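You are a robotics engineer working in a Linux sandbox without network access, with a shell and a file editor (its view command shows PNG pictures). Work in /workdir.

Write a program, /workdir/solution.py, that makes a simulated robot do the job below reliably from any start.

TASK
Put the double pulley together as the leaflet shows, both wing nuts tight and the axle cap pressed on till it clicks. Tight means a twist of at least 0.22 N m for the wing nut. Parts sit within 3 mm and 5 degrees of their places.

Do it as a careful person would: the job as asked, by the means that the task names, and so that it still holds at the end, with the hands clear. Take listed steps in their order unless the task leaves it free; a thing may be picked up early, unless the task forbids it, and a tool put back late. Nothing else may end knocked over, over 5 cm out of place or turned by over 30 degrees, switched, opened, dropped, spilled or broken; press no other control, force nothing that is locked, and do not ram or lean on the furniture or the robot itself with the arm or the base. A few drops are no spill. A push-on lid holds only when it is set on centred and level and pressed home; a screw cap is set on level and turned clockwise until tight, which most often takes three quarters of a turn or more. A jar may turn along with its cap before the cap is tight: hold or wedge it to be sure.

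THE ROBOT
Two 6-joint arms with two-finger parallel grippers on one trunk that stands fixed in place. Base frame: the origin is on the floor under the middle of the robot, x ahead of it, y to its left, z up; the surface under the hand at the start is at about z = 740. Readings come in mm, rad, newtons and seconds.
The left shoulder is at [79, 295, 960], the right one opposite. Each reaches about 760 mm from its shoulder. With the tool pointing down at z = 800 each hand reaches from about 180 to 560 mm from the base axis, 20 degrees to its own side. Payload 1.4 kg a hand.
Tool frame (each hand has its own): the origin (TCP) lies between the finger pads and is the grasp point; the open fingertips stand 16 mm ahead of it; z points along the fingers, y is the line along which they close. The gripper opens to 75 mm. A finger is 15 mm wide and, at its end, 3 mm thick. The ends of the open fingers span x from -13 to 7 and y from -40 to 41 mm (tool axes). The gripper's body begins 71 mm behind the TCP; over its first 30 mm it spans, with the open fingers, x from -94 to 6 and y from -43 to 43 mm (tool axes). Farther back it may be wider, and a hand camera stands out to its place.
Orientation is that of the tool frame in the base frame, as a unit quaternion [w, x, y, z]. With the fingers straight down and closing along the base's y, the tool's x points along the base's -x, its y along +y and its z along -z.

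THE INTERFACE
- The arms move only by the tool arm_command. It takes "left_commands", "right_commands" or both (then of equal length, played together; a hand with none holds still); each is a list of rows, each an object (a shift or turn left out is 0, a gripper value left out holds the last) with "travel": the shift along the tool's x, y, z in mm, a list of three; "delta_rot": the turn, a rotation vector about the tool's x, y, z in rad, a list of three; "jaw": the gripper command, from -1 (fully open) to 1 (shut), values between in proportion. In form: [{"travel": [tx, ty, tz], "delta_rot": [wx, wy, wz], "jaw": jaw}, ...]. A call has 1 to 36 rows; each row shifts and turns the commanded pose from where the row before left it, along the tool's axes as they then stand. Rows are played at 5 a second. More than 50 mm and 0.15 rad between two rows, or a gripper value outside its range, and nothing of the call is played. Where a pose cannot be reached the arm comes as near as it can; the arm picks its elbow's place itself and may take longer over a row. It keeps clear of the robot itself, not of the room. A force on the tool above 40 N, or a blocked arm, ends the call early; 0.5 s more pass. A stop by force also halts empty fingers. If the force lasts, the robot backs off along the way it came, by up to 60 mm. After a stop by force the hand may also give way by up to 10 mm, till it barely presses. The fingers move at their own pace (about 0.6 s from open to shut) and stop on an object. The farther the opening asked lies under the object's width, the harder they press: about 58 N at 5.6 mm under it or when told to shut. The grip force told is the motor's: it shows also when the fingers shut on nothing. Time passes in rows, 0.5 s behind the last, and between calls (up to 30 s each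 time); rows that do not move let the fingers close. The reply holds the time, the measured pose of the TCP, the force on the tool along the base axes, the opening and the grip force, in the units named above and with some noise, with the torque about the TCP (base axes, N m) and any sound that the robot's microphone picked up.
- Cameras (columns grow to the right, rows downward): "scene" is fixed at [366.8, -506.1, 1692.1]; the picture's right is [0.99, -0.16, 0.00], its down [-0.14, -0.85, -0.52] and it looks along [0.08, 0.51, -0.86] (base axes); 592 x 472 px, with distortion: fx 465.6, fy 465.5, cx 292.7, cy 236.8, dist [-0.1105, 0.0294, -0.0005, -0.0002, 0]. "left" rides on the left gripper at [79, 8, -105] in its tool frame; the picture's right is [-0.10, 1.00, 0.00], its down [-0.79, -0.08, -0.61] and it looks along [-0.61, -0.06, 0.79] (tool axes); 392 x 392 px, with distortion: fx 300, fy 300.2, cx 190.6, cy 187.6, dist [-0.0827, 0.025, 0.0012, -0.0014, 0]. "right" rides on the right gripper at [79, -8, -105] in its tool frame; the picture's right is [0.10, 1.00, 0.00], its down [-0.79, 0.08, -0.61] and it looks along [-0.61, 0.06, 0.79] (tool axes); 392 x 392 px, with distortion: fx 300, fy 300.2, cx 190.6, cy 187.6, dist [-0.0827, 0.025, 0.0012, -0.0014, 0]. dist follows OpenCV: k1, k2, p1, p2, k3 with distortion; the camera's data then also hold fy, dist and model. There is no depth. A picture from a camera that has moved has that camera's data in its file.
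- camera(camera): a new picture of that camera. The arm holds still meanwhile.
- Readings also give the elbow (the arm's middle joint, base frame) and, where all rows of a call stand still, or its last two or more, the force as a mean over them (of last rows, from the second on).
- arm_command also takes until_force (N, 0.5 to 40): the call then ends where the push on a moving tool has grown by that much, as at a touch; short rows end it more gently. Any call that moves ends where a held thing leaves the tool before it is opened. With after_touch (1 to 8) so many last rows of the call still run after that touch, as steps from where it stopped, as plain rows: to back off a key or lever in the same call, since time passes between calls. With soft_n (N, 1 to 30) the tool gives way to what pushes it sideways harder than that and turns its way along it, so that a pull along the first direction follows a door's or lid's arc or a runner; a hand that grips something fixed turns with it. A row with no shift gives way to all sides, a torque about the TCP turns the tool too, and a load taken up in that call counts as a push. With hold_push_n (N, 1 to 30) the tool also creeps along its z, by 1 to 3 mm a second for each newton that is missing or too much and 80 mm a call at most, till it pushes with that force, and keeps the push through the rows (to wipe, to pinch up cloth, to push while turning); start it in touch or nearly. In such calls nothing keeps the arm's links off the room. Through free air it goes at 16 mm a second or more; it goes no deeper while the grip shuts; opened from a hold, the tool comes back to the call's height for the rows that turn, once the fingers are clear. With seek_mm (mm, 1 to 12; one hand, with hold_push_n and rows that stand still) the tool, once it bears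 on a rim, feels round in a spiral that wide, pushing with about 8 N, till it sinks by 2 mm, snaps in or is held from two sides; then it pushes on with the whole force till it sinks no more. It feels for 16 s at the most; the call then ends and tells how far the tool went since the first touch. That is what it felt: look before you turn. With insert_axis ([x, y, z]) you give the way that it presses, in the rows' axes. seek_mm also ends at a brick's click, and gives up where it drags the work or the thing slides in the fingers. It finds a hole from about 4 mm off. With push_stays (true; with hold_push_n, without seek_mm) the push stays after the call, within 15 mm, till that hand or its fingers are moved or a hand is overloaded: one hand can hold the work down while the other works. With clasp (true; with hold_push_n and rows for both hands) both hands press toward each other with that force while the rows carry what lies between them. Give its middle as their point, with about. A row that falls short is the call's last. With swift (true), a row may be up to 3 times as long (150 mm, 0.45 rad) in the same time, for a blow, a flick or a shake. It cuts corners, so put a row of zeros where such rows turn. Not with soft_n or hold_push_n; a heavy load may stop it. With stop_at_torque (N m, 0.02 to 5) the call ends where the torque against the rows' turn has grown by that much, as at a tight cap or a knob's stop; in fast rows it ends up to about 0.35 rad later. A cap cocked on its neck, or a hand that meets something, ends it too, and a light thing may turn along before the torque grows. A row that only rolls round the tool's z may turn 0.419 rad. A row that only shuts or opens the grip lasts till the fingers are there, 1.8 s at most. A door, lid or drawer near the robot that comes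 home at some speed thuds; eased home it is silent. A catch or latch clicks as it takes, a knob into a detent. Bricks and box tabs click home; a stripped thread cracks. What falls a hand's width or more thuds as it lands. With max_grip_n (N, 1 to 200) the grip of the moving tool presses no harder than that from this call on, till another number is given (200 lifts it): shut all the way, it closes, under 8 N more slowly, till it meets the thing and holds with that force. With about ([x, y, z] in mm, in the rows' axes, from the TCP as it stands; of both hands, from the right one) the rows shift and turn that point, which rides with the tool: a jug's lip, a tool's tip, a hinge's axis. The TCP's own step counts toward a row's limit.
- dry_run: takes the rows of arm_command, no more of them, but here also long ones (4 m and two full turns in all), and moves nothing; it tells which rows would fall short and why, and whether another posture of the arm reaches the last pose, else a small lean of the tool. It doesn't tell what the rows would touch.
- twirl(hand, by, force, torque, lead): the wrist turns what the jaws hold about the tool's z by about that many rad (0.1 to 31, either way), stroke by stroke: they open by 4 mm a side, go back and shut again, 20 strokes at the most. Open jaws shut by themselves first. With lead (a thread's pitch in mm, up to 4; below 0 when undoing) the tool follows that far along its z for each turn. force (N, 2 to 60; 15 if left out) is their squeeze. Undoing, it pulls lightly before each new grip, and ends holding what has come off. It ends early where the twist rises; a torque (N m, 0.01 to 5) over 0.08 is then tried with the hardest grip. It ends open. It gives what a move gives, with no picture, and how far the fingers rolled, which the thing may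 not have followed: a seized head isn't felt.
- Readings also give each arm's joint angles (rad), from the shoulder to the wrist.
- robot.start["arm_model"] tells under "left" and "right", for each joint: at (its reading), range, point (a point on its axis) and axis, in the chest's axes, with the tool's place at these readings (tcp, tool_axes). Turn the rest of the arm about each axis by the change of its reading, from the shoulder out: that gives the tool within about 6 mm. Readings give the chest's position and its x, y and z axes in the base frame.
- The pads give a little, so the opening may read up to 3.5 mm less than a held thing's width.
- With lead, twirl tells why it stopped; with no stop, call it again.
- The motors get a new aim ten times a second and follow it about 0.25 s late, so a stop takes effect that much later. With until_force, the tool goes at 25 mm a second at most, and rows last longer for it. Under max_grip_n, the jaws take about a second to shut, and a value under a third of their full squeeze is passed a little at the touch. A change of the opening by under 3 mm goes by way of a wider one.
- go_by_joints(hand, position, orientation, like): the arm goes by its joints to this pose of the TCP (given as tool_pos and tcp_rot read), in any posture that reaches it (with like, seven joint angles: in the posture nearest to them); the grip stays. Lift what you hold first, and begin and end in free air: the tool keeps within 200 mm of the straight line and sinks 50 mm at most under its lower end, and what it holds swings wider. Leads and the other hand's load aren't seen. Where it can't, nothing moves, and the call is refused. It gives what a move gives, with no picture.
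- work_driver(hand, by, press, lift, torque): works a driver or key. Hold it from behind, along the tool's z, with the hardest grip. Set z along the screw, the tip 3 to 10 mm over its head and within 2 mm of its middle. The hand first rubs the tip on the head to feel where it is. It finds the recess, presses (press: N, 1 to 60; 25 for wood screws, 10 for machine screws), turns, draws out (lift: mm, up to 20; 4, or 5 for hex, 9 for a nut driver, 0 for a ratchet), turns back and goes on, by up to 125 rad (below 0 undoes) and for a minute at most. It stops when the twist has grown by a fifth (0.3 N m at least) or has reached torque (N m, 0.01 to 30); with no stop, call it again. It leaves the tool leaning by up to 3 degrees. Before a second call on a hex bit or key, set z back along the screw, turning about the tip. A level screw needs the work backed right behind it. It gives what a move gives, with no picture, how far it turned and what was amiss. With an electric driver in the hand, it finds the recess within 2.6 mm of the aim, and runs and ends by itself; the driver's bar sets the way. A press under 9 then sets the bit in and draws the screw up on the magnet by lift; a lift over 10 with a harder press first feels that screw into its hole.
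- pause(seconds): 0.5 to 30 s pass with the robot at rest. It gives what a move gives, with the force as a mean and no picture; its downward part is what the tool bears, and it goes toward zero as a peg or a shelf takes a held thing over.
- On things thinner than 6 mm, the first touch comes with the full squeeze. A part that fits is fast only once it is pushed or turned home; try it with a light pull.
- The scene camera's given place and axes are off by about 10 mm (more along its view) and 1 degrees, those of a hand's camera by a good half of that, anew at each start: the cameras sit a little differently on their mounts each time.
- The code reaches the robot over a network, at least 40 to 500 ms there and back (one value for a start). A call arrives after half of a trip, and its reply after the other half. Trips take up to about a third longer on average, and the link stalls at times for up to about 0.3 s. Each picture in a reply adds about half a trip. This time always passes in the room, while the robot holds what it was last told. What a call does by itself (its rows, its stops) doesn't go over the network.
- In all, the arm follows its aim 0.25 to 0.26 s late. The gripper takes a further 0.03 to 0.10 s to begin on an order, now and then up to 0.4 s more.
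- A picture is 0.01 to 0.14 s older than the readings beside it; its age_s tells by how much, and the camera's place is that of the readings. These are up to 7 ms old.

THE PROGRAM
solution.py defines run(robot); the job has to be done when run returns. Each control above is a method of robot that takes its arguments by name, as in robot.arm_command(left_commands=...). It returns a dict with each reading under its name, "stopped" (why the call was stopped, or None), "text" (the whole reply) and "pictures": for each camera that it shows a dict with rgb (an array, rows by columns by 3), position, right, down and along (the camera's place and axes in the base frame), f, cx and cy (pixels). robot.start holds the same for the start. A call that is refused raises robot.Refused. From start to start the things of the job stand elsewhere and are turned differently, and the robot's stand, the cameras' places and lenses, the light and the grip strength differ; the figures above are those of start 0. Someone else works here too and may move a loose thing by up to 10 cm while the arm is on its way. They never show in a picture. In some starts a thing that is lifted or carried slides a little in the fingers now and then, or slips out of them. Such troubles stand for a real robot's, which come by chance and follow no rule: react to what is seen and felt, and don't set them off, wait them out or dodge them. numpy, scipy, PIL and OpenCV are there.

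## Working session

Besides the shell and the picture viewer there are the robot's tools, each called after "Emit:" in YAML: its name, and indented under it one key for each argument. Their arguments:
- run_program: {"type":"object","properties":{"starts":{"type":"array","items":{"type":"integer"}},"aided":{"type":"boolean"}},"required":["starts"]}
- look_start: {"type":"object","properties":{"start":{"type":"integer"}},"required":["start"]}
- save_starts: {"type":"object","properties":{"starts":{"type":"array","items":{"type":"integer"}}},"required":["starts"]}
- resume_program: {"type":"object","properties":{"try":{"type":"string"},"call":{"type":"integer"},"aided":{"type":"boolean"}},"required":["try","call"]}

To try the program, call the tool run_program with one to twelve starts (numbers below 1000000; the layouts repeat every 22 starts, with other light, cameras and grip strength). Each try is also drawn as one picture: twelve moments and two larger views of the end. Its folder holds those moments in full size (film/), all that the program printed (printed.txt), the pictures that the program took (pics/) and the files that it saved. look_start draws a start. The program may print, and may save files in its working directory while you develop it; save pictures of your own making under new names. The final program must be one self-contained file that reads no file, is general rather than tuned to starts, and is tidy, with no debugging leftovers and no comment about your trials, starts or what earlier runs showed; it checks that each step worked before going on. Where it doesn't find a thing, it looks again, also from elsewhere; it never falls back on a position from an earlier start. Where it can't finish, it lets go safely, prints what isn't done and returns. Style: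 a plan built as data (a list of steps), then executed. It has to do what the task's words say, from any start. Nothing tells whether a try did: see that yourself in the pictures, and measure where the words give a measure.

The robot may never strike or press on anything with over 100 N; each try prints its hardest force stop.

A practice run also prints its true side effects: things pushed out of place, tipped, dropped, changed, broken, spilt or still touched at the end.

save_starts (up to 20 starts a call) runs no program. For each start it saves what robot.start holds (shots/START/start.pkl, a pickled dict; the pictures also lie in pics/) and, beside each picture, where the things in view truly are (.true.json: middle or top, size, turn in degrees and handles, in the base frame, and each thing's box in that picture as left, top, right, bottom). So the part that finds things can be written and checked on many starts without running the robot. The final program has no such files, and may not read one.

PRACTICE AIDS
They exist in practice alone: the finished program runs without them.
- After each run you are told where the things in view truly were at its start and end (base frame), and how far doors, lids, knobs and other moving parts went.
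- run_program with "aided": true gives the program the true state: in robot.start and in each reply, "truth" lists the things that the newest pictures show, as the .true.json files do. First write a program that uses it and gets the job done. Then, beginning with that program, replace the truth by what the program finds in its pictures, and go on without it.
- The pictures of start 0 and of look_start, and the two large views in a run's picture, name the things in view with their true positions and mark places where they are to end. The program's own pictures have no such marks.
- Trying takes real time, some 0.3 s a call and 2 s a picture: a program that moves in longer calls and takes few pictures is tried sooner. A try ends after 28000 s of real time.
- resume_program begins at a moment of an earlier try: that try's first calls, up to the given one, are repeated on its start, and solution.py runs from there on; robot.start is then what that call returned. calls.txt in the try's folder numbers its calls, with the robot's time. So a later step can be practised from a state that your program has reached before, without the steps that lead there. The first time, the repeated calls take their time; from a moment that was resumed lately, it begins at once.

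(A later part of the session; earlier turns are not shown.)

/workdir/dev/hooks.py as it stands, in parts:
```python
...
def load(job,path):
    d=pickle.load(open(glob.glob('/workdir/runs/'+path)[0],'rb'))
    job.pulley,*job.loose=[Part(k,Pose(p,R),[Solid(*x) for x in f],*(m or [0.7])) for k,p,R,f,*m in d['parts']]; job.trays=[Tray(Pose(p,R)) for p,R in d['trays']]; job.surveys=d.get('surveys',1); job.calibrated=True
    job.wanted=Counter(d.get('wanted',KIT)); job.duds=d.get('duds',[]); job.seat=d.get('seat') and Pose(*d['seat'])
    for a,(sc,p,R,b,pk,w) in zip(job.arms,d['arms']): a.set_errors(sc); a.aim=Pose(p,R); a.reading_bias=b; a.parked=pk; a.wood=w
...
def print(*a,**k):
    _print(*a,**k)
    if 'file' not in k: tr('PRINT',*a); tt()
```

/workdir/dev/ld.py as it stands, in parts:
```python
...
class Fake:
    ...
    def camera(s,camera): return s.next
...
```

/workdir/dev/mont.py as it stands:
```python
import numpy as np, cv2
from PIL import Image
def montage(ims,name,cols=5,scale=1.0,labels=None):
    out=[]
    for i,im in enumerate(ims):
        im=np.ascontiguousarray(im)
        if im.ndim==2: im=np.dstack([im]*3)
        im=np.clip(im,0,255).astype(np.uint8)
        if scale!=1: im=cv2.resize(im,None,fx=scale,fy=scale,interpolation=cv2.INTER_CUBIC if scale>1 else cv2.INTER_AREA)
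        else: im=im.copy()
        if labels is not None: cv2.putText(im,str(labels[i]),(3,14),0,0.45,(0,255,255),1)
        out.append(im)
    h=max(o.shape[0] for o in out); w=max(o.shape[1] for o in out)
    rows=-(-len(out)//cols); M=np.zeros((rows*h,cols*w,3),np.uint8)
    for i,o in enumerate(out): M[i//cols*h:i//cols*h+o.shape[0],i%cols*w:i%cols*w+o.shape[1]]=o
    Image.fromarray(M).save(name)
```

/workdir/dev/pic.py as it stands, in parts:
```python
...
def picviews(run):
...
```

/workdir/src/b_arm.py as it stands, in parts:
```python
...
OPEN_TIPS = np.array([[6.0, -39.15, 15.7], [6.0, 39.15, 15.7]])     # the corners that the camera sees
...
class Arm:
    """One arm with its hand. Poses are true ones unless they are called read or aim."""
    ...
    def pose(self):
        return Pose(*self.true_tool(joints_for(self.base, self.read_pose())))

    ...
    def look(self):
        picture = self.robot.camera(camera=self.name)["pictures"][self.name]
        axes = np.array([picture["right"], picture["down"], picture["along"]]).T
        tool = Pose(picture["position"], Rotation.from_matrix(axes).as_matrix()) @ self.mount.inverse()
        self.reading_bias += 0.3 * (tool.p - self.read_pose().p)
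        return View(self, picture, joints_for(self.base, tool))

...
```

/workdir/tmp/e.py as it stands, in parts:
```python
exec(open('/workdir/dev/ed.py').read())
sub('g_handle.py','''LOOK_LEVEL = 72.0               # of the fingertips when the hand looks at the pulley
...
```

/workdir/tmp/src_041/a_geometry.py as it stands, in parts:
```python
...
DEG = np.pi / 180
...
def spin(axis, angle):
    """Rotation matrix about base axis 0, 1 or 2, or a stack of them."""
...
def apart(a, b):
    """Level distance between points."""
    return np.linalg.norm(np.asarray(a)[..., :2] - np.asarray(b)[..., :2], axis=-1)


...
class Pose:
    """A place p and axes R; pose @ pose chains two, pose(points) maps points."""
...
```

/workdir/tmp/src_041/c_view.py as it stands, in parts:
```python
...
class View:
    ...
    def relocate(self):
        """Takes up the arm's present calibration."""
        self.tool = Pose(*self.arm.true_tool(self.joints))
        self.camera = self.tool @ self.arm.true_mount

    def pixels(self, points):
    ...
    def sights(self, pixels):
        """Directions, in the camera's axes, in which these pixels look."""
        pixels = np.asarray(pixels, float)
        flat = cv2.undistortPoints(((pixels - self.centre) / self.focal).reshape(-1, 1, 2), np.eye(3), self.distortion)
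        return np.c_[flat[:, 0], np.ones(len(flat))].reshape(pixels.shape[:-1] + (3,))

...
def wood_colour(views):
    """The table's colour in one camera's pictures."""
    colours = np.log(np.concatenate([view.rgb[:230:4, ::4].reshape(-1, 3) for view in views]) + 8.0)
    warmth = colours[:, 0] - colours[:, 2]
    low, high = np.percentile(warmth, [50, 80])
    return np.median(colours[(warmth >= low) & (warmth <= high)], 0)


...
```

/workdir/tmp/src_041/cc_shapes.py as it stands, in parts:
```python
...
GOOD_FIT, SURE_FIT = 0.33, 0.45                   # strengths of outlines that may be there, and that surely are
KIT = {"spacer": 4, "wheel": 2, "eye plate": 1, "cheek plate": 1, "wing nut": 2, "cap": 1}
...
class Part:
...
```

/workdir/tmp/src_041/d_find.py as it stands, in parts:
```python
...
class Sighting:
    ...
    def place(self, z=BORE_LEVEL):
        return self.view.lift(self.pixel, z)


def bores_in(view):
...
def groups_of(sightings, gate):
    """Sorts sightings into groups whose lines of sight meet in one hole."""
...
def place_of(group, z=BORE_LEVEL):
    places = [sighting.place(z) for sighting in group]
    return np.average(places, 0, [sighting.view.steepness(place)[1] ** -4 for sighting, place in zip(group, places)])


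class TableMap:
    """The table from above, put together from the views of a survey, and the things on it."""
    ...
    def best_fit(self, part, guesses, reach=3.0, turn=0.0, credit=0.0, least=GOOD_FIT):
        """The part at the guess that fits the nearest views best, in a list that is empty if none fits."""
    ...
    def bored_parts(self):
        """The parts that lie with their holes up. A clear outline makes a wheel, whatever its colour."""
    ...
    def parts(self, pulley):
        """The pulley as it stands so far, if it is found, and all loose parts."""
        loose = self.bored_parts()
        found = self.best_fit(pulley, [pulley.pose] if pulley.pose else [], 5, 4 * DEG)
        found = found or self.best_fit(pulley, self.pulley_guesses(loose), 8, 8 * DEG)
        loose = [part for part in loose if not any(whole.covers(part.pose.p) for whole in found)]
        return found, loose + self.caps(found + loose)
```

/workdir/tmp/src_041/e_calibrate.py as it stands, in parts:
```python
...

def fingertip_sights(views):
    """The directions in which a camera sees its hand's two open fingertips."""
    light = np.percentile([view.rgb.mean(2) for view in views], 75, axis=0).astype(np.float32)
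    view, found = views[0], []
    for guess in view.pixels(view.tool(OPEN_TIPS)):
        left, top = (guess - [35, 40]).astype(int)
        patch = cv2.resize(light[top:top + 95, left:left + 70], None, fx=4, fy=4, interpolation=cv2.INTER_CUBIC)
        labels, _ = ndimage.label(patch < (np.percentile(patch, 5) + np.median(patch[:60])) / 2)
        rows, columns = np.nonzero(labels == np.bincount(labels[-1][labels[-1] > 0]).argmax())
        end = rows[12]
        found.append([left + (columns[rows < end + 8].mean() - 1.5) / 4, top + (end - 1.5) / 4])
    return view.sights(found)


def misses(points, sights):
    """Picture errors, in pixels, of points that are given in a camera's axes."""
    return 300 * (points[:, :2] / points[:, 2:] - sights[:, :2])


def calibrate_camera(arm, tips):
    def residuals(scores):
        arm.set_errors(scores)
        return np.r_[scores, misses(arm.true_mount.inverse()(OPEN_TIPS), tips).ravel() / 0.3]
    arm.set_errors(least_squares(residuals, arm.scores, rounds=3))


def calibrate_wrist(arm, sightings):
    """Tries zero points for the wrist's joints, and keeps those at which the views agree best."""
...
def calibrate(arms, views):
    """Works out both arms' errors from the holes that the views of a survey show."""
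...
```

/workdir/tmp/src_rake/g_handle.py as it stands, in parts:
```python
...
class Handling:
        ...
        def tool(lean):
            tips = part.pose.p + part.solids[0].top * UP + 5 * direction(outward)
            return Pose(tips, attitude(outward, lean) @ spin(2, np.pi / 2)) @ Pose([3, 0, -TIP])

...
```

```bash
cd /workdir; cat dev/pic.py; ls runs/041_start98; ls runs/041_start98/pics | grep png | tr '\n' ' '; mkdir -p tmp/final_041; cp solution.py tmp/final_041/
```

```text
exec(open('/workdir/dev/ld.py').read())
def picviews(run):
    calls=[l.split() for l in open(f'/workdir/runs/{run}/calls.txt')]; cam=[int(c[0]) for c in calls if c[3]=='camera']
    P=sorted(glob.glob(f'/workdir/runs/{run}/pics/*.png'))[3:]
    start={f'{n}_{k}':v for n in('left','right') for k,v in(('tool_pos',np.zeros(3)),('tcp_rot',[0,0,1,0]),('width',75.))}
    r=Fake(start); arms={n:Arm(r,n) for n in('left','right')}; V=[]
    for c,p in zip(cam,P):
        j=json.load(open(p[:-4]+'.json')); j['rgb']=cv2.imread(p)[:,:,::-1].copy(); n=p[:-4].split('_')[-1]; r.next={'pictures':{n:j}}
        v=arms[n].look(); v.call=c; V.append(v); arms[n].reading_bias=np.zeros(3)
    calibrate(list(arms.values()),V[:44])
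    for v in V: v.relocate()
    return arms,V
calls.txt
film
film.png
pics
printed.txt
solution.py
000_left.png 000_right.png 000_scene.png 004_left.png 006_left.png 009_left.png 011_left.png 013_left.png 016_left.png 018_left.png 021_left.png 023_left.png 026_left.png 028_left.png 031_left.png 033_left.png 036_left.png 038_left.png 041_left.png 043_left.png 046_left.png 048_left.png 051_left.png 053_left.png 056_left.png 060_right.png 063_right.png 065_right.png 067_right.png 070_right.png 072_right.png 075_right.png 077_right.png 080_right.png 082_right.png 085_right.png 087_right.png 089_right.png 092_right.png 094_right.png 097_right.png 099_right.png 102_right.png 104_right.png 106_right.png 109_right.png 111_right.png 115_right.png 132_right.png 137_right.png 148_right.png 151_right.png 160_right.png 163_right.png 175_right.png 178_right.png 190_right.png 193_right.png 204_right.png 207_right.png 216_right.png 223_left.png 225_left.png 227_left.png 229_left.png 231_left.png 233_left.png 235_left.png 238_left.png 240_left.png 242_left.png 244_left.png 246_left.png 248_left.png 251_left.png 253_left.png 255_left.png 257_left.png 259_left.png 261_left.png 263_left.png 266_left.png 268_left.png 272_right.png 274_right.png 276_right.png 278_right.png 281_right.png 283_right.png 285_right.png 287_right.png 289_right.png 291_right.png 293_right.png 295_right.png 297_right.png 300_right.png 302_right.png 304_right.png 306_right.png 308_right.png 310_right.png 312_right.png 314_right.png 317_right.png 323_left.png 328_left.png 330_left.png 332_left.png 334_left.png 337_left.png 339_left.png 341_left.png 343_left.png 345_left.png 347_left.png 349_left.png 351_left.png 353_left.png 355_left.png 357_left.png 360_left.png 362_left.png 364_left.png 366_left.png 368_left.png 370_left.png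 372_left.png 375_right.png 378_right.png 380_right.png 382_right.png 384_right.png 386_right.png 388_right.png 390_right.png 392_right.png 394_right.png 396_right.png 398_right.png 400_right.png 403_right.png 405_right.png 407_right.png 409_right.png 411_right.png 413_right.png 415_right.png 417_right.png 419_right.png 425_left.png 430_left.png 432_left.png 434_left.png 436_left.png 438_left.png 440_left.png 443_left.png 445_left.png 447_left.png 449_left.png 451_left.png 453_left.png 455_left.png 457_left.png 459_left.png 461_left.png 463_left.png 465_left.png 467_left.png 470_left.png 472_left.png 474_left.png 477_right.png 479_right.png 481_right.png 483_right.png 485_right.png 487_right.png 489_right.png 491_right.png 493_right.png 495_right.png 498_right.png 500_right.png 502_right.png 504_right.png 506_right.png 508_right.png 510_right.png 512_right.png 514_right.png 516_right.png 518_right.png 520_right.png 526_left.png 531_left.png 533_left.png 535_left.png 537_left.png 539_left.png 541_left.png 543_left.png 545_left.png 547_left.png 550_left.png 552_left.png 554_left.png 556_left.png 558_left.png 560_left.png 562_left.png 564_left.png 566_left.png 568_left.png 570_left.png 572_left.png 574_left.png 577_right.png 580_right.png 582_right.png 584_right.png 586_right.png 588_right.png 590_right.png 592_right.png 594_right.png 596_right.png 598_right.png 600_right.png 602_right.png 604_right.png 606_right.png 608_right.png 610_right.png 612_right.png 614_right.png 617_right.png 619_right.png 621_right.png 626_left.png 
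```

View /workdir/runs/041_start98/film.png

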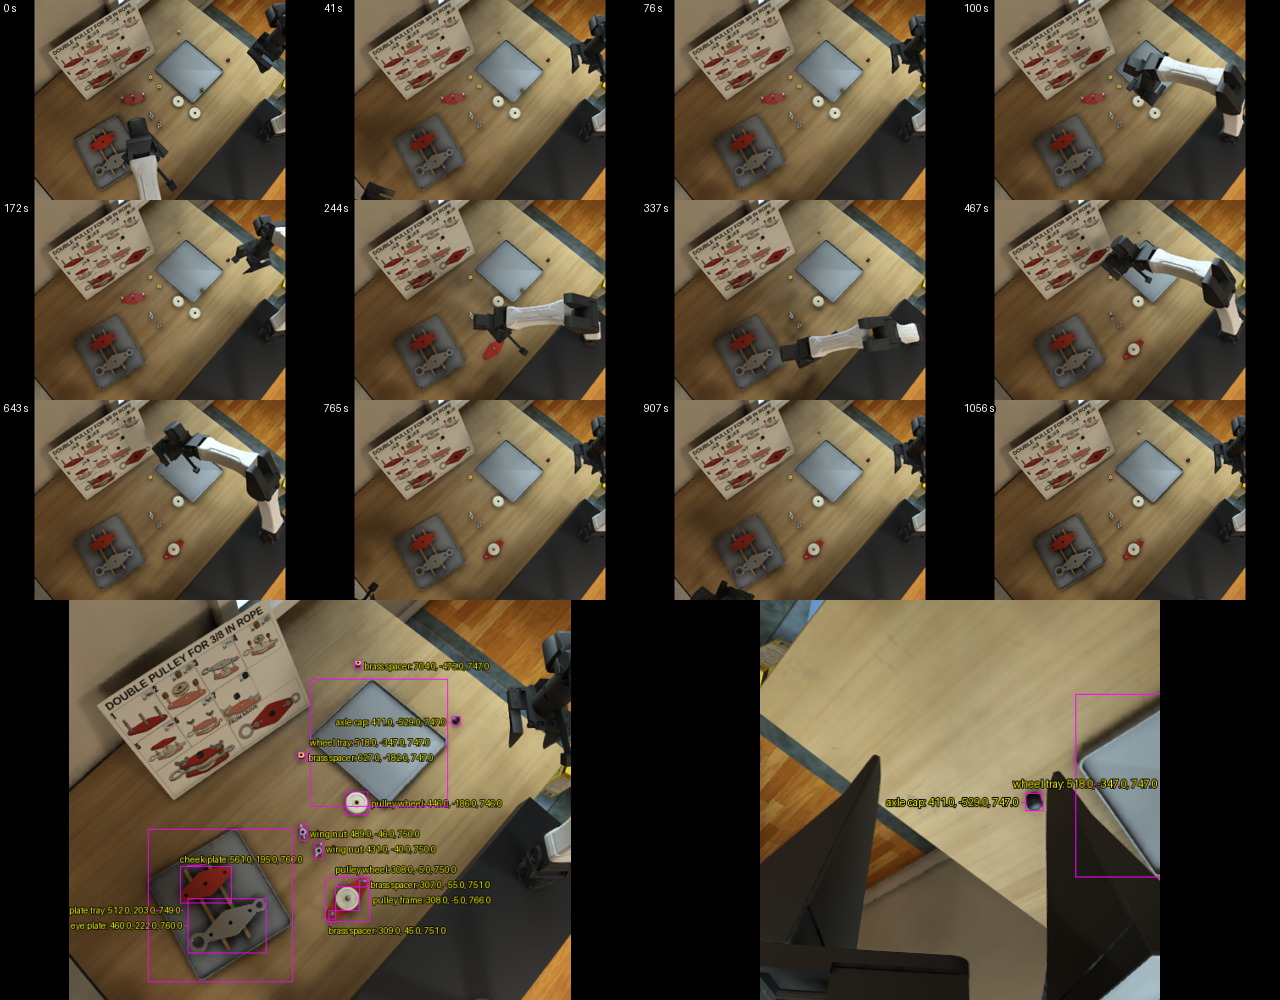

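```bash
cd /workdir; cat dev/ld.py; cat > dev/y1.py <<'EOF'
exec(open('/workdir/dev/pic.py').read())
arms,V=picviews('041_start98')
print([ (i,v.call) for i,v in enumerate(V) if i in(43,44,56,57,58,100,101,102,103,146,147,148)])
true=Pose([460,222,758],spin(2,-104*DEG))@Pose([7.5,0,0])
for s in (0,57,102):
    views=V[s:s+44]; T=TableMap(views)
    groups=groups_of([x for v in views for x in bores_in(v)],8)
    print('survey',s)
    for g in groups:
        if apart(place_of(g),true.p)<150: print('  ',place_of(g,762).round(1),[x.kind for x in g])
    print([(p.kind,p.pose.p.round(),round(np.degrees(p.pose.yaw)),round(p.merit,2)) for p in T.bored_parts()])
    print('true',[(p.pose.p.round(1),round(np.degrees(p.pose.yaw)),round(p.merit,2)) for p in T.best_fit(Part('eye plate'),[true],turn=2*DEG,least=0)])
print(true(np.outer([-1,0,1],[50,0,0])))
pickle.dump([(v.rgb,) for v in V],open('/workdir/tmp/v98.pkl','wb'))
EOF
time python dev/y1.py
```

```text
import sys,glob,pickle,json,os
sys.path.insert(0,'/workdir/dev')
for _f in sorted(glob.glob('/workdir/src/*.py')): exec(compile(open(_f).read(),_f,'exec'))
from mont import montage
np.set_printoptions(precision=2,suppress=True,linewidth=220)
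def readlog(run):
    L=[]
    with open(f'/workdir/runs/{run}/log.pkl','rb') as f:
        while True:
            try: L.append(pickle.load(f))
            except EOFError: return L
class Fake:
    def __init__(s,start): s.start=start
    def camera(s,camera): return s.next
def loadviews(run):
    L=readlog(run); r=Fake(L[0][2]); arms={n:Arm(r,n) for n in('left','right')}; V=[]; truth=list(L[0][2].get('truth',[]))
    for i,(n,k,x) in enumerate(L[1:]):
        for t in x.get('truth',[]):
            if not any(u['name']==t['name'] and u['centre']==t['centre'] for u in truth): truth.append(t)
        if n=='camera':
            if k['camera']=='scene': continue
            r.next=x; v=arms[k['camera']].look(); v.call=i+1; v.truth=x.get('truth'); V.append(v)
        elif 'left_tool_pos' in x:
            for a in arms.values(): a.reply=x
    for a in arms.values():
        W=[v for v in V if v.arm is a]
        if W: a.wood=wood_colour(W)
    return arms,V,truth
def marks(truth):
    M=[]
    for t in truth:
        c=np.array(t['centre']); foot,top=t['foot_top_z']; u=direction(t['yaw']*DEG); n=t['name']
        if n=='brass spacer': M.append(('spacer',at_height(c,top)))
        if n=='pulley wheel': M.append(('wheel',at_height(c,top)))
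        if n=='wing nut': M.append(('nut',at_height(c,foot+11)))
        if n=='axle cap': M.append(('cap',at_height(c,top)))
        if n=='cheek plate': M+=[('cheek',at_height(c+s*u,top)) for s in(-50,0,50)]
        if n=='eye plate': M+=[('eye',at_height(c+(s+7.5)*u,top)) for s in(-50,0,50)]+[('ring',at_height(c+81.5*u,top))]
    return M
RUNS=[os.path.basename(p) for p in sorted(glob.glob('/workdir/runs/007_*'))]
def calibrated(run):
    arms,V,truth=loadviews(run); sc,off=pickle.load(open('/workdir/tmp/scores.pkl','rb'))[run]
    for a,s in zip(arms.values(),sc): a.set_errors(s)
    for v in V: v.relocate()
    return arms,V,truth
def rgbat(v,P): return v.sample(P)
def overlay(v,solids,pose,covers=(),k=3,pad=14,col=(0,255,0)):
    P,N=visible_edges(v,solids,pose,covers); uv=v.pixels(P); lo=np.maximum(uv.min(0)-pad,0).astype(int); hi=np.minimum(uv.max(0)+pad,392).astype(int)
    im=cv2.resize(v.rgb[lo[1]:hi[1],lo[0]:hi[0]],None,fx=k,fy=k,interpolation=cv2.INTER_CUBIC)
    for u in (uv-lo+.5)*k-.5: cv2.circle(im,(int(u[0]*16),int(u[1]*16)),14,col,-1,cv2.LINE_AA,4)
    return im
KIND={'pulley frame':'frame','brass spacer':'spacer','pulley wheel':'wheel','axle cap':'cap','wing nut':'wing nut','eye plate':'eye plate','cheek plate':'cheek plate'}
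def truepose(t):
    p=Pose(at_height(t['centre'],t['foot_top_z'][0]),spin(2,t['yaw']*DEG))
    return p@Pose([7.5,0,0]) if t['name']=='eye plate' else p
def caseview(c):
    r=Fake(c['reply']); a=Arm(r,c['arm']); a.set_errors(c['scores']); a.wood=c['wood']; r.next={'pictures':{c['arm']:c['pic']}}; return a.look()
def loadjob(path):
    run=path.split('/')[0]; L=readlog(run); job=Assembly(Fake(L[0][2])); d=pickle.load(open('/workdir/runs/'+path,'rb'))
    job.pulley,*job.loose=[Part(k,Pose(p,R),[Solid(*x) for x in f],m) for k,p,R,f,m in d['parts']]; job.trays=[Tray(Pose(p,R)) for p,R in d['trays']]
    for a,(sc,p,R,b,pk,w) in zip(job.arms,d['arms']): a.set_errors(sc); a.wood=w
    return job
[(43, 90), (44, 93), (56, 174), (57, 182), (58, 188), (100, 274), (101, 276), (102, 281), (103, 286), (146, 373), (147, 378), (148, 383)]
survey 0
   [533.1 113.7 762. ] ['cheek plate']
   [562.6 256.9 762. ] ['cheek plate', 'cheek plate']
   [558.1 206.1 762. ] ['cheek plate', 'eye plate']
   [573.  262.7 762. ] ['cheek plate']
   [460.4 252.9 762. ] ['eye plate', 'eye plate', 'eye plate']
   [568.7 215.6 762. ] ['cheek plate']
   [467.4 306.4 762. ] ['eye plate']
   [431.8 178.1 762. ] ['eye plate', 'eye plate']
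   [438.1 229.7 762. ] ['eye plate']
   [444.3 282.5 762. ] ['eye plate']
   [455.7 207.7 762. ] ['eye plate', 'eye plate']
   [453.1 315.4 762. ] ['eye plate']
   [535.8 169.8 762. ] ['cheek plate', 'cheek plate']
   [542.5 223.5 762. ] ['cheek plate']
   [549.4 274.4 762. ] ['cheek plate']
[('cheek plate', array([569., 211., 754.]), 84, np.float64(0.56)), ('wing nut', array([425., -29., 740.]), 12, np.float64(0.58)), ('wheel', array([ 444., -174.,  740.]), 0, np.float64(0.82)), ('spacer', array([ 624., -164.,  740.]), 0, np.float64(0.77)), ('spacer', array([ 561., -161.,  740.]), 0, np.float64(0.8)), ('wing nut', array([483., -33., 740.]), 168, np.float64(0.65)), ('wheel', array([ 349., -190.,  740.]), 0, np.float64(0.84)), ('spacer', array([ 712., -455.,  740.]), 0, np.float64(0.77)), ('spacer', array([ 408., -300.,  744.]), 0, np.float64(0.67))]
true [(array([458.3, 213. , 758. ]), -106, np.float64(0.18))]
survey 57
   [549.  214.7 762. ] ['cheek plate']
   [558.4 269.3 762. ] ['cheek plate']
   [553.7 223.  762. ] ['cheek plate']
   [448.7 260.9 762. ] ['eye plate']
   [419.3 180.3 762. ] ['eye plate']
   [424.9 229.7 762. ] ['eye plate']
   [442.3 214.6 762. ] ['wing nut']
   [543.  260.7 762. ] ['cheek plate']
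   [454.9 251.2 762. ] ['eye plate']
   [430.7 279.5 762. ] ['eye plate']
   [435.9 315.8 762. ] ['eye plate']
   [431.8 175.  762. ] ['eye plate', 'eye plate']
   [516.2 175.9 762. ] ['cheek plate']
   [522.1 223.4 762. ] ['cheek plate']
   [512.5 322.3 762. ] ['cheek plate']
   [558.7 244.6 762. ] ['cheek plate', 'cheek plate']
   [439.4 230.4 762. ] ['eye plate']
   [537.1 162.9 762. ] ['cheek plate']
   [418.8 267.9 762. ] ['eye plate']
   [416.3 219.9 762. ] ['eye plate']
   [447.3 289.7 762. ] ['eye plate']
[('eye plate', array([426., 230., 754.]), 83, np.float64(0.64)), ('cheek plate', array([554., 212., 744.]), 82, np.float64(0.65)), ('spacer', array([ 625., -163.,  740.]), 0, np.float64(0.77)), ('wing nut', array([425., -29., 740.]), 132, np.float64(0.68)), ('wing nut', array([483., -33., 740.]), 132, np.float64(0.71)), ('wheel', array([ 444., -175.,  740.]), 0, np.float64(0.79)), ('spacer', array([ 711., -456.,  740.]), 0, np.float64(0.65))]
true [(array([454., 214., 758.]), -103, np.float64(0.19))]
survey 102
   [473.3 291.2 762. ] ['eye plate']
   [465.2 245.7 762. ] ['eye plate']
   [541.6 112.8 762. ] ['cheek plate']
   [544.4 158.  762. ] ['cheek plate']
   [558.5 257.6 762. ] ['cheek plate']
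   [432.  160.1 762. ] ['eye plate']
   [554.4 209.1 762. ] ['cheek plate']
   [450.5 304.6 762. ] ['eye plate']
   [426.7 220.  762. ] ['eye plate']
   [432.  269.4 762. ] ['eye plate']
   [421.2 170.5 762. ] ['eye plate']
   [444.4 262.3 762. ] ['wing nut', 'eye plate']
   [438.6 213.  762. ] ['eye plate']
   [541.3 306.3 762. ] ['cheek plate']
   [531.6 263.7 762. ] ['cheek plate', 'cheek plate']
   [523.7 215.8 762. ] ['cheek plate']
   [502.6 325.1 762. ] ['cheek plate']
   [425.7 200.2 762. ] ['eye plate']
   [429.7 254.3 762. ] ['eye plate', 'eye plate']
[('eye plate', array([427., 220., 758.]), -97, np.float64(0.6)), ('cheek plate', array([546., 165., 744.]), 87, np.float64(0.68)), ('wheel', array([ 444., -175.,  740.]), 0, np.float64(0.81)), ('spacer', array([ 625., -165.,  740.]), 0, np.float64(0.78)), ('wing nut', array([482., -32., 740.]), 132, np.float64(0.56)), ('spacer', array([ 712., -455.,  740.]), 0, np.float64(0.67)), ('wing nut', array([424., -28., 740.]), 120, np.float64(0.57))]
true [(array([457.2, 217.7, 758. ]), -104, np.float64(0.17))]
[[470.28 263.24 758.  ]
 [458.19 214.72 758.  ]
 [446.09 166.21 758.  ]]
real	1m50.223s
user	2m5.760s
sys	0m7.012s
```

```bash
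cd /workdir; cat > dev/pic.py <<'EOF'
exec(open('/workdir/dev/ld.py').read())
def rawviews(run,count=None):
    calls=[l.split() for l in open(f'/workdir/runs/{run}/calls.txt')]; cam=[int(c[0]) for c in calls if c[3]=='camera']
    P=sorted(glob.glob(f'/workdir/runs/{run}/pics/*.png'))[3:]
    start={f'{n}_{k}':v for n in('left','right') for k,v in(('tool_pos',np.zeros(3)),('tcp_rot',[0,0,1,0]),('width',75.))}
    r=Fake(start); arms={n:Arm(r,n) for n in('left','right')}; V=[]
    for c,p in list(zip(cam,P))[:count]:
        j=json.load(open(p[:-4]+'.json')); j['rgb']=cv2.imread(p)[:,:,::-1].copy(); n=p[:-4].split('_')[-1]; r.next={'pictures':{n:j}}
        v=arms[n].look(); v.call=c; V.append(v); arms[n].reading_bias=np.zeros(3)
    return arms,V
def picviews(run):
    arms,V=rawviews(run)
    calibrate(list(arms.values()),V[:44])
    for v in V: v.relocate()
    return arms,V
EOF
cat > dev/y2.py <<'EOF'
exec(open('/workdir/dev/pic.py').read())
arms,V=rawviews('041_start98',44); arm=arms['left']; own=V[:22]
arm.wood=wood_colour(own); tips=fingertip_sights(own); calibrate_camera(arm,tips); print(arm.scores)
for v in own: v.relocate()
S=[s for v in own for s in bores_in(v)]
ims=[]
for i,v in enumerate(own):
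    im=(255*(v.rgb/255.)**0.7).astype(np.uint8).copy()
    for s in S:
        if s.view is v: cv2.circle(im,tuple(s.pixel.astype(int)),9,(0,255,0),1); print(i,s.kind,s.place())
    for u in v.pixels(v.tool(OPEN_TIPS)): cv2.circle(im,tuple(u.astype(int)),3,(255,0,255),1)
    cv2.putText(im,str(i),(5,20),0,0.7,(255,255,0),2); ims.append(im[:300])
ims+=[ims[0]*0]*2
cv2.imwrite('tmp/m.png',np.vstack([np.hstack(ims[i:i+4]) for i in range(0,24,4)])[:,:,::-1])
calibrate_wrist(arm,S); print(arm.scores)
EOF
python dev/y2.py
```

```text
[  0.     0.     0.     0.     0.     0.     0.     0.     0.     0.     0.     0.     0.     0.     0.     2.66  -0.81   0.59  17.75   0.63 -23.77]
3 cheek plate [615.96 155.16 756.  ]
3 cheek plate [613.36 225.43 756.  ]
4 cheek plate [586.58 180.91 756.  ]
4 cheek plate [586.03 244.23 756.  ]
5 cheek plate [556.12 185.9  756.  ]
5 cheek plate [557.66 245.41 756.  ]
6 wing nut [496.95 -55.6  756.  ]
7 wing nut [454.14  -1.12 756.  ]
8 eye plate [456.13 183.18 756.  ]
8 eye plate [562.   194.62 756.  ]
8 eye plate [456.8  236.17 756.  ]
8 cheek plate [562.6  245.33 756.  ]
8 eye plate [457.41 289.72 756.  ]
9 eye plate [480.33 198.27 756.  ]
9 eye plate [479.92 305.16 756.  ]
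14 eye plate [438.87 148.68 756.  ]
14 cheek plate [554.65 153.91 756.  ]
14 eye plate [436.75 203.92 756.  ]
14 cheek plate [548.54 209.09 756.  ]
14 eye plate [434.59 255.6  756.  ]
14 cheek plate [542.87 260.5  756.  ]
16 eye plate [436.97 189.68 756.  ]
17 eye plate [439.67 162.76 756.  ]
18 cheek plate [541.68 114.19 756.  ]
20 eye plate [514.68 274.78 756.  ]
[  0.     0.     0.     2.5    2.5    2.5    0.     0.     0.     0.     0.     0.     0.     0.     0.     2.66  -0.81   0.59  17.75   0.63 -23.77]
```

View /workdir/tmp/m.png

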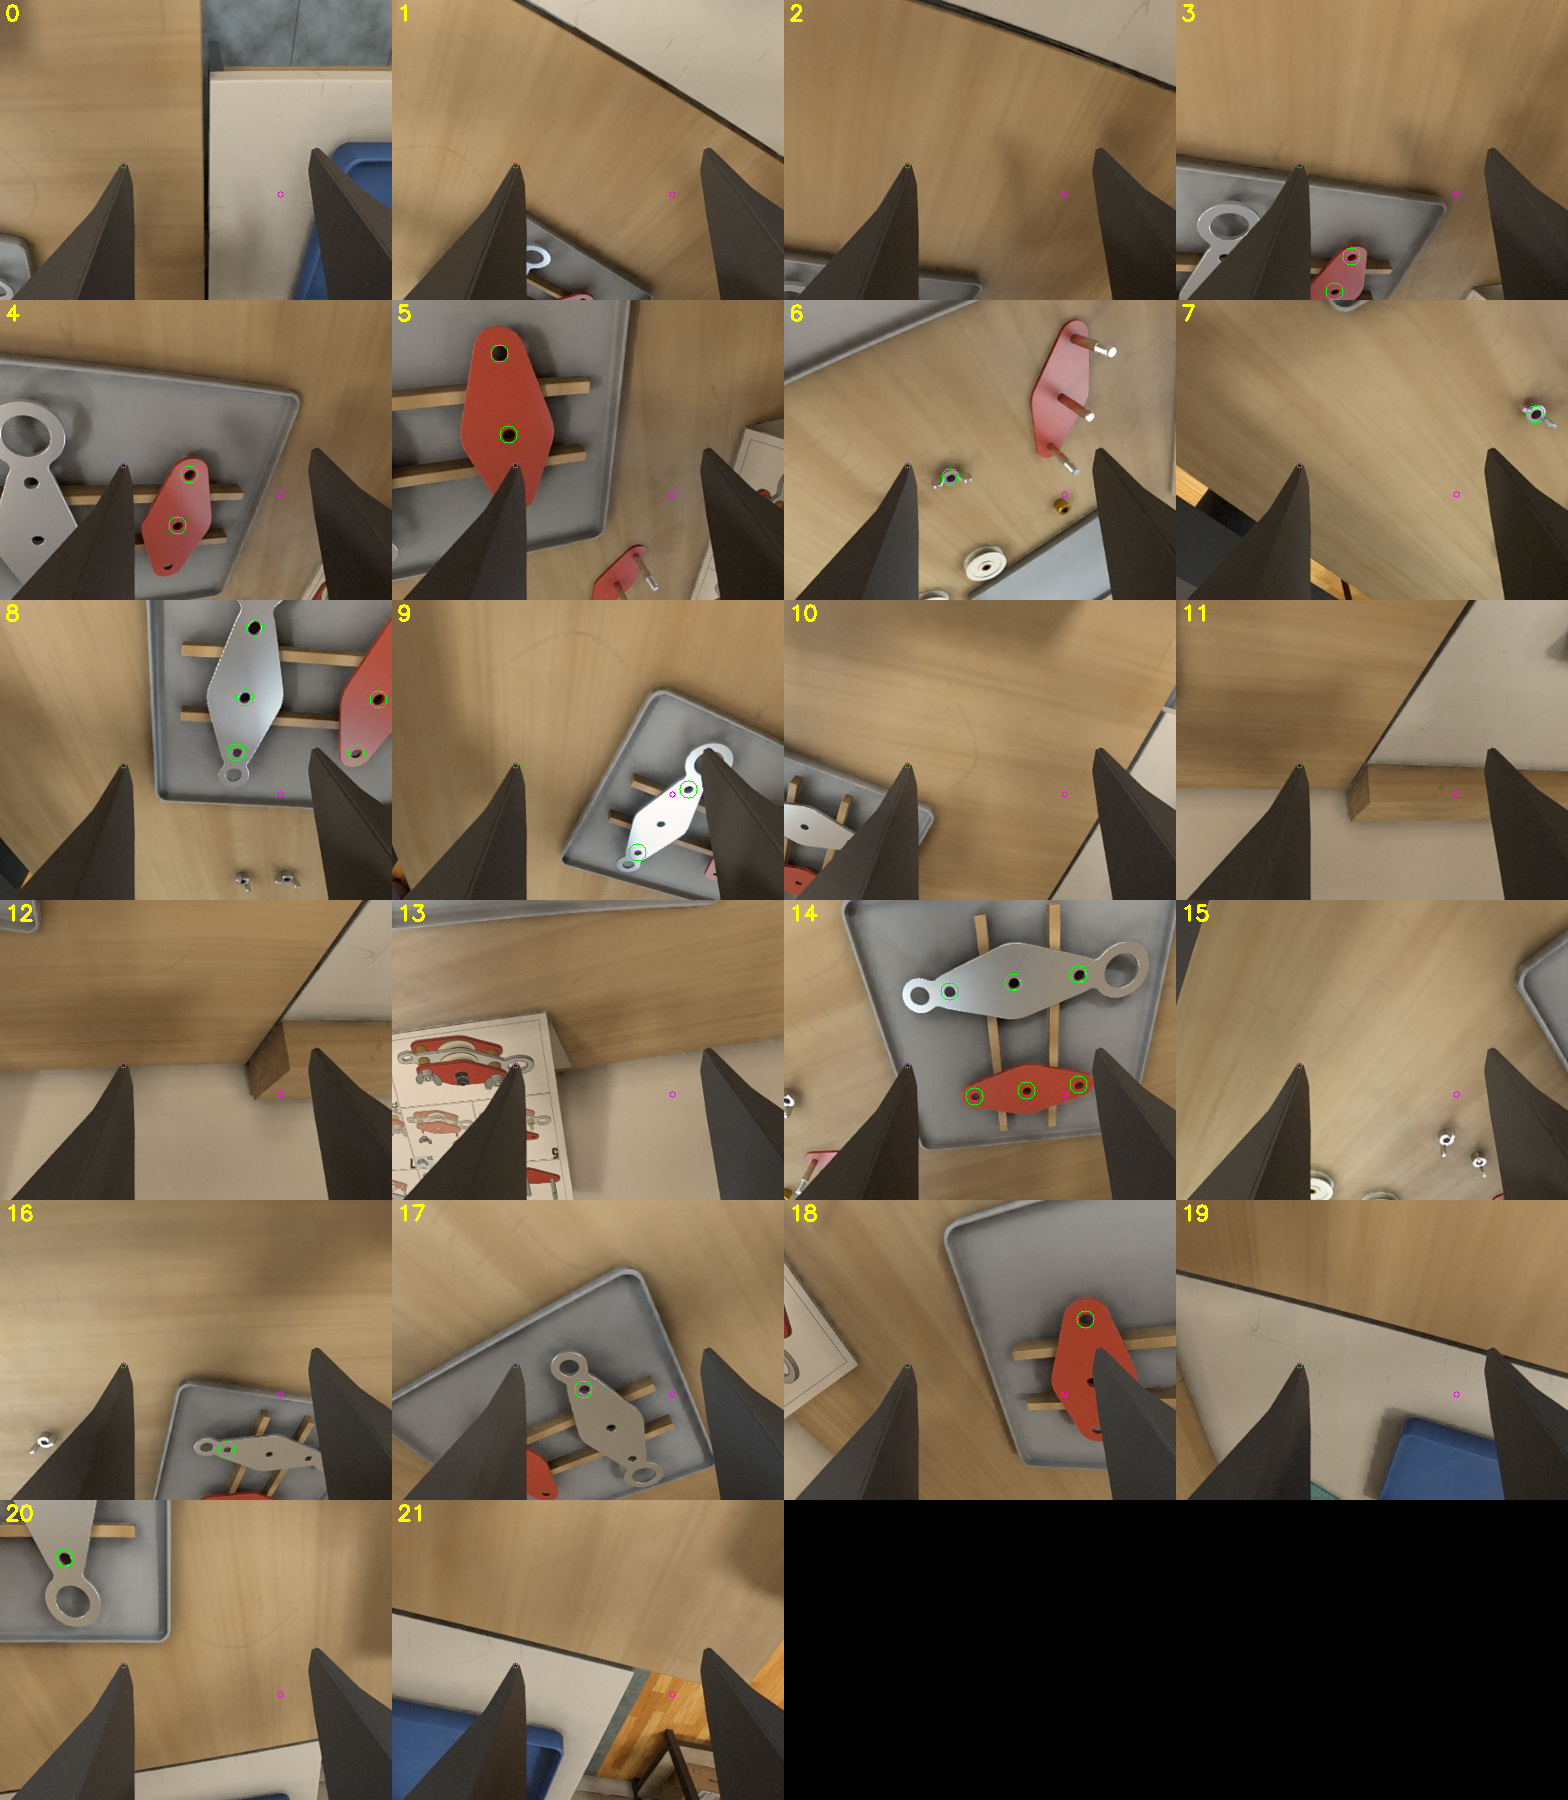

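```bash
cd /workdir; cat > dev/y3.py <<'EOF'
exec(open('/workdir/dev/pic.py').read())
D={}
for run in sorted(glob.glob('runs/0*_start*')):
    run=os.path.basename(run); st=int(run.split('start')[-1].split('_')[0])
    if st in D or int(run[:3])<20: continue
    try:
        arms,V=rawviews(run,44)
        if len(V)<44 or [v.arm.name for v in V]!=['left']*22+['right']*22: continue
    except Exception as e: continue
    D[st]=run
print(len(D),D); pickle.dump(D,open('tmp/surveyruns.pkl','wb'))
for st,run in sorted(D.items()):
    arms,V=rawviews(run,44); out=[]
    for own in (V[:22],V[22:]):
        v=own[0]; g=v.pixels(v.tool(OPEN_TIPS)); t=v.pixels(v.camera(fingertip_sights(own)*100)); calibrate_camera(v.arm,fingertip_sights(own))
        out.append(f'{(t-g).ravel().round()} {np.abs(v.arm.scores).max():.1f}')
    print(st,*out, g.ravel().round() if st==98 else '')
EOF
time python dev/y3.py
```

```text
60 {44: '023_start44', 45: '023_start45', 47: '023_start47', 49: '023_start49', 50: '023_start50', 52: '023_start52', 54: '023_start54', 55: '023_start55', 56: '023_start56', 57: '023_start57', 58: '023_start58', 61: '023_start61', 62: '035_start62', 63: '035_start63', 64: '035_start64', 65: '035_start65', 66: '035_start66', 67: '035_start67', 68: '035_start68', 69: '035_start69', 70: '035_start70', 71: '035_start71', 72: '035_start72', 73: '035_start73', 74: '036_start74', 75: '036_start75', 76: '036_start76', 77: '036_start77', 78: '036_start78', 79: '036_start79', 80: '036_start80', 81: '036_start81', 82: '036_start82', 83: '036_start83', 84: '036_start84', 85: '036_start85', 86: '037_start86', 87: '037_start87', 88: '037_start88', 89: '037_start89', 90: '037_start90', 91: '037_start91', 92: '037_start92', 93: '037_start93', 94: '037_start94', 95: '037_start95', 96: '037_start96',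 97: '037_start97', 100: '041_start100', 101: '041_start101', 102: '041_start102', 103: '041_start103', 104: '041_start104', 105: '041_start105', 106: '041_start106', 107: '041_start107', 108: '041_start108', 109: '041_start109', 98: '041_start98', 99: '041_start99'}
44 [-15.   8. -14.   8.] 1.4 [-9. -0.  4.  2.] 1.7 
45 [ 5.  0. -5.  1.] 1.6 [-0. -0. -2. -1.] 0.2 
47 [-5.  4. -5.  2.] 1.4 [-14.  11. -13.  11.] 1.1 
49 [6. 3. 7. 6.] 1.2 [ 0. -2. -5. -1.] 0.9 
50 [ 1. -5.  5. -6.] 0.7 [ -4.  -7. -10.  -7.] 1.3 
52 [ -6.  -3. -11.  -2.] 0.8 [9. 2. 2. 2.] 1.0 
54 [-2.  3. -7.  3.] 0.6 [-8.  2.  2.  3.] 1.5 
55 [-12.  -5. -11.  -6.] 0.9 [16.  7.  2.  6.] 1.9 
56 [ 2. -8. -2. -6.] 1.0 [ 4. -1. 15.  1.] 1.6 
57 [ -4.   3. -14.   4.] 1.3 [ 1.  4. -3.  3.] 0.6 
58 [ -4.   3. -11.   3.] 0.8 [ 9.  4. -2.  3.] 1.5 
61 [-5.  1. -8.  1.] 0.6 [18. 14. 12. 13.] 1.5 
62 [-20.   1. -15.   1.] 1.5 [ -3.   4. -17.   4.] 2.0 
63 [-6.  3. -8.  3.] 0.7 [-2. -5.  5. -5.] 0.9 
64 [ 4. -1. -8.  1.] 1.9 [ -4.  -9.  -9. -10.] 1.3 
65 [ -6.  -4. -12.  -2.] 1.0 [-1. -0. -5. -2.] 0.8 
66 [ 1. -1. -2.  1.] 0.7 [13.  4. 20.  6.] 1.4 
67 [ -0.  -8.  12. -10.] 1.5 [ 3. -2.  0. -2.] 0.5 
68 [ 7. 13.  1. 12.] 1.4 [ 5. 10. 18. 12.] 2.3 
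69 [-20.  -3.  -4.  -5.] 2.0 [-18.   4.  -2.   6.] 2.4 
70 [-0.  0. -2.  0.] 0.1 [ 3.  9. -6.  8.] 1.5 
71 [ 1. -1.  6. -0.] 0.6 [ -5.  21. -10.  21.] 2.1 
72 [ 2. -2.  7. -2.] 0.6 [ -8.   8. -13.   8.] 1.1 
73 [-4. -1. -2. -1.] 0.3 [-7. -4. -7. -5.] 0.7 
74 [-10. -11.  -4. -11.] 1.3 [-1.  1. -4.  1.] 0.6 
75 [ -2.   2. -11.   4.] 1.2 [-13.  -5. -15.  -6.] 1.3 
76 [-2.  4. 11.  4.] 1.9 [-7.  5.  4.  3.] 1.6 
77 [11. -0.  5.  1.] 0.9 [  8. -19.   8. -16.] 1.4 
78 [ -2.   1. -17.   1.] 2.3 [-6. -2.  2. -2.] 1.0 
79 [ 10.  -9.   4. -10.] 1.4 [ 12. -15.  12. -14.] 1.2 
80 [-5. -6.  1. -9.] 1.1 [ 5.  4. -5.  3.] 1.3 
81 [-1. -1.  6. -1.] 1.0 [13.  6. 13.  6.] 1.2 
82 [  0.  -2. -10.  -2.] 1.7 [12.  3.  2.  2.] 1.3 
83 [ 6.  9.  7. 10.] 0.7 [ -9. -15.   8. -12.] 2.3 
84 [ 2. -0.  6. -1.] 0.6 [ 3. -3. 13. -4.] 1.2 
85 [-17. -10.  -8. -12.] 1.7 [-1. -7. -3. -8.] 0.8 
86 [ 5. -6. -9. -4.] 2.5 [ 6.  6. 13.  8.] 1.4 
87 [ 7. -3. -0. -2.] 1.2 [ -8.   8. -18.   7.] 1.7 
88 [-2.  5. -2.  5.] 0.4 [ 8. -4.  5. -6.] 1.3 
89 [10. -6. 13. -6.] 1.1 [ -7. -16.   3. -16.] 1.8 
90 [3. 4. 9. 2.] 1.2 [ 0. 10.  7. 11.] 1.5 
91 [ 8. -1. 10. -3.] 1.2 [ 5. 11.  7. 12.] 0.8 
92 [-1. -7.  1. -8.] 0.8 [1. 4. 7. 4.] 1.0 
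93 [  8. -11.   5. -11.] 1.0 [-4.  7.  1.  6.] 1.0 
94 [ 7. -4. -1. -4.] 1.5 [14. -6. 14. -6.] 1.2 
95 [ 1. -3.  2. -3.] 0.3 [10. -4. -5. -5.] 2.5 
96 [-13.   9.  -5.  10.] 1.6 [-9. -5. -1. -4.] 0.9 
97 [-2.  1. -1. -0.] 0.7 [-5. -3. -0. -3.] 0.6 
98 [15.  2.  7. 49.] 23.8 [ 4.  4. 19.  6.] 2.3 [108. 147. 273. 161.]
99 [ -6. -12.  -3. -15.] 1.3 [13.  1. -1. -0.] 2.3 
100 [10.  7. 15.  6.] 1.1 [-10.  -4. -13.  -4.] 1.0 
101 [ 9.  8.  4. 10.] 1.2 [ 1.  9.  4. 10.] 0.9 
102 [  2. -10.  -7. -10.] 2.0 [11. -8. 14. -8.] 1.0 
103 [-2. -4. -3. -3.] 0.3 [ 2. 14. -3. 14.] 1.5 
104 [ 3. -7.  7. -8.] 0.8 [ 2. -5. 11. -2.] 1.1 
105 [ 5. 23. 26. 21.] 3.8 [12.  6. 14.  7.] 1.2 
106 [-9. 15. -9. 17.] 1.1 [ 3.  8. -2.  8.] 1.0 
107 [ 5. -2. -1. -2.] 1.1 [ -5. -13.   3. -13.] 1.5 
108 [  9. -10.  22. -12.] 1.7 [ 5. -5. -3. -5.] 1.5 
109 [ 0. -2. -7. -2.] 1.2 [3. 5. 3. 7.] 0.7 
real	1m22.006s
user	1m13.855s
sys	0m5.257s
```

```bash
cd /workdir; nproc; python - <<'EOF'
exec(open('dev/ed.py').read())
s=open('src/e_calibrate.py').read()
a=s.index('def fingertip_sights'); b=s.index('def misses')
s=s[:a]+'''def fingertip(light, guess, half):
    """The end of the dark finger that reaches up into a window of a picture."""
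    left, top = (guess - half).astype(int).clip(0)
    patch = cv2.resize(light[top:top + 2 * half + 15, left:left + 2 * half], None, fx=4, fy=4, interpolation=cv2.INTER_CUBIC)
    labels, _ = ndimage.label(patch <= (np.percentile(patch, 3) + np.median(patch[:60])) / 2)
    rows, columns = np.nonzero(labels == np.bincount(labels[-1], labels[-1] > 0).argmax())
    end = rows[12]
    return np.array([left + (columns[rows < end + 8].mean() - 1.5) / 4, top + (end - 1.5) / 4])


def fingertip_sights(views):
    """The directions in which a camera sees its hand's two open fingertips."""
    light, view = np.percentile([view.rgb.mean(2) for view in views], 75, axis=0).astype(np.float32), views[0]
    return view.sights([fingertip(light, fingertip(light, guess, 75), 35) for guess in view.pixels(view.tool(OPEN_TIPS))])


'''+s[b:]
open('src/e_calibrate.py','w').write(s)
EOF
cat > dev/y4.py <<'EOF'
import os; os.environ['OMP_NUM_THREADS']=os.environ['OPENBLAS_NUM_THREADS']='1'
exec(open('/workdir/dev/pic.py').read())
s=open('tmp/src_041/e_calibrate.py').read(); exec(s[s.index('def fingertip_sights'):s.index('def misses')].replace('fingertip_sights','old_sights'))
D=pickle.load(open('tmp/surveyruns.pkl','rb')); cv2.setNumThreads(1)
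def one(st):
    arms,V=rawviews(D[st],44); out=[]
    for own in (V[:22],V[22:]):
        out.append('%.2f'%(300*np.abs(fingertip_sights(own)-old_sights(own)).max()))
    calibrate(list(arms.values()),V)
    G=groups_of([x for v in V for x in bores_in(v)],3)
    for a in arms.values():
        n=sum(s.view.arm is a for g in G for s in g); m=sum(s.view.arm is a for g in G if len(g)>1 for s in g)
        out.append(f'| {m}/{n} {m/n:.2f} max {np.abs(a.scores).max():.1f} ({np.abs(a.scores).argmax()}) norm {np.linalg.norm(a.scores):.1f}')
    T=TableMap(V); f,loose=T.parts(Part('frame'))
    c=Counter(p.kind for p in loose if p.merit>SURE_FIT)
    return st,*out,len(f),{k:c[k] for k in KIT if c[k]!=KIT[k]}
from multiprocessing import Pool
with Pool(int(os.cpu_count())) as P:
    for r in P.imap(one,sorted(D,key=lambda s:s!=98)): print(*r,flush=True)
EOF
time timeout 570 python dev/y4.py
```

```text
2
98 49.52 0.25 | 34/34 1.00 max 3.6 (17) norm 5.4 | 40/40 1.00 max 2.4 (17) norm 3.9 1 {}
44 0.01 0.01 | 39/40 0.97 max 1.6 (16) norm 3.3 | 28/28 1.00 max 1.7 (17) norm 3.0 1 {}
45 0.02 0.01 | 30/30 1.00 max 1.6 (17) norm 3.1 | 34/34 1.00 max 1.5 (19) norm 2.9 1 {}
47 0.01 0.04 | 31/32 0.97 max 1.3 (20) norm 2.5 | 38/39 0.97 max 1.2 (2) norm 2.9 1 {}
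49 0.02 0.00 | 38/39 0.97 max 1.4 (18) norm 2.2 | 24/24 1.00 max 1.9 (19) norm 3.6 1 {}
50 0.00 0.02 | 38/38 1.00 max 1.1 (2) norm 2.1 | 26/26 1.00 max 1.4 (3) norm 2.6 1 {}
52 0.02 0.00 | 30/31 0.97 max 1.2 (14) norm 2.8 | 28/28 1.00 max 1.4 (3) norm 2.7 1 {}
54 0.25 0.25 | 29/31 0.94 max 0.8 (19) norm 2.3 | 35/35 1.00 max 1.6 (17) norm 2.9 1 {}
55 0.00 0.00 | 34/36 0.94 max 1.2 (5) norm 2.5 | 33/33 1.00 max 2.0 (15) norm 3.4 1 {}
56 0.00 0.25 | 39/39 1.00 max 1.1 (20) norm 2.1 | 22/22 1.00 max 1.7 (17) norm 2.6 1 {}
57 0.01 0.01 | 25/26 0.96 max 1.6 (19) norm 2.9 | 38/38 1.00 max 1.2 (18) norm 2.1 1 {}
58 0.02 0.01 | 28/28 1.00 max 1.0 (5) norm 2.2 | 27/27 1.00 max 1.4 (17) norm 2.3 1 {}
61 0.02 0.05 | 34/35 0.97 max 1.4 (2) norm 2.9 | 30/30 1.00 max 1.4 (16) norm 2.8 1 {}
62 0.03 0.02 | 29/30 0.97 max 1.6 (16) norm 2.5 | 30/30 1.00 max 1.9 (17) norm 3.3 1 {'cap': 0}
63 0.01 0.00 | 35/35 1.00 max 1.6 (18) norm 2.3 | 31/31 1.00 max 1.3 (5) norm 2.6 1 {}
64 0.01 0.03 | 26/26 1.00 max 2.1 (5) norm 3.8 | 37/37 1.00 max 1.2 (17) norm 2.2 1 {}
65 0.00 0.03 | 31/32 0.97 max 1.2 (3) norm 2.8 | 41/41 1.00 max 1.7 (13) norm 3.2 1 {}
66 0.02 0.04 | 38/38 1.00 max 1.4 (5) norm 2.8 | 30/30 1.00 max 1.6 (16) norm 3.1 1 {}
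67 0.02 0.00 | 30/30 1.00 max 1.7 (15) norm 3.2 | 33/33 1.00 max 1.3 (3) norm 2.4 1 {}
68 0.25 0.03 | 38/39 0.97 max 1.3 (15) norm 2.4 | 24/24 1.00 max 2.5 (17) norm 3.6 1 {}
real	9m30.014s
user	0m0.469s
sys	0m0.075s
```

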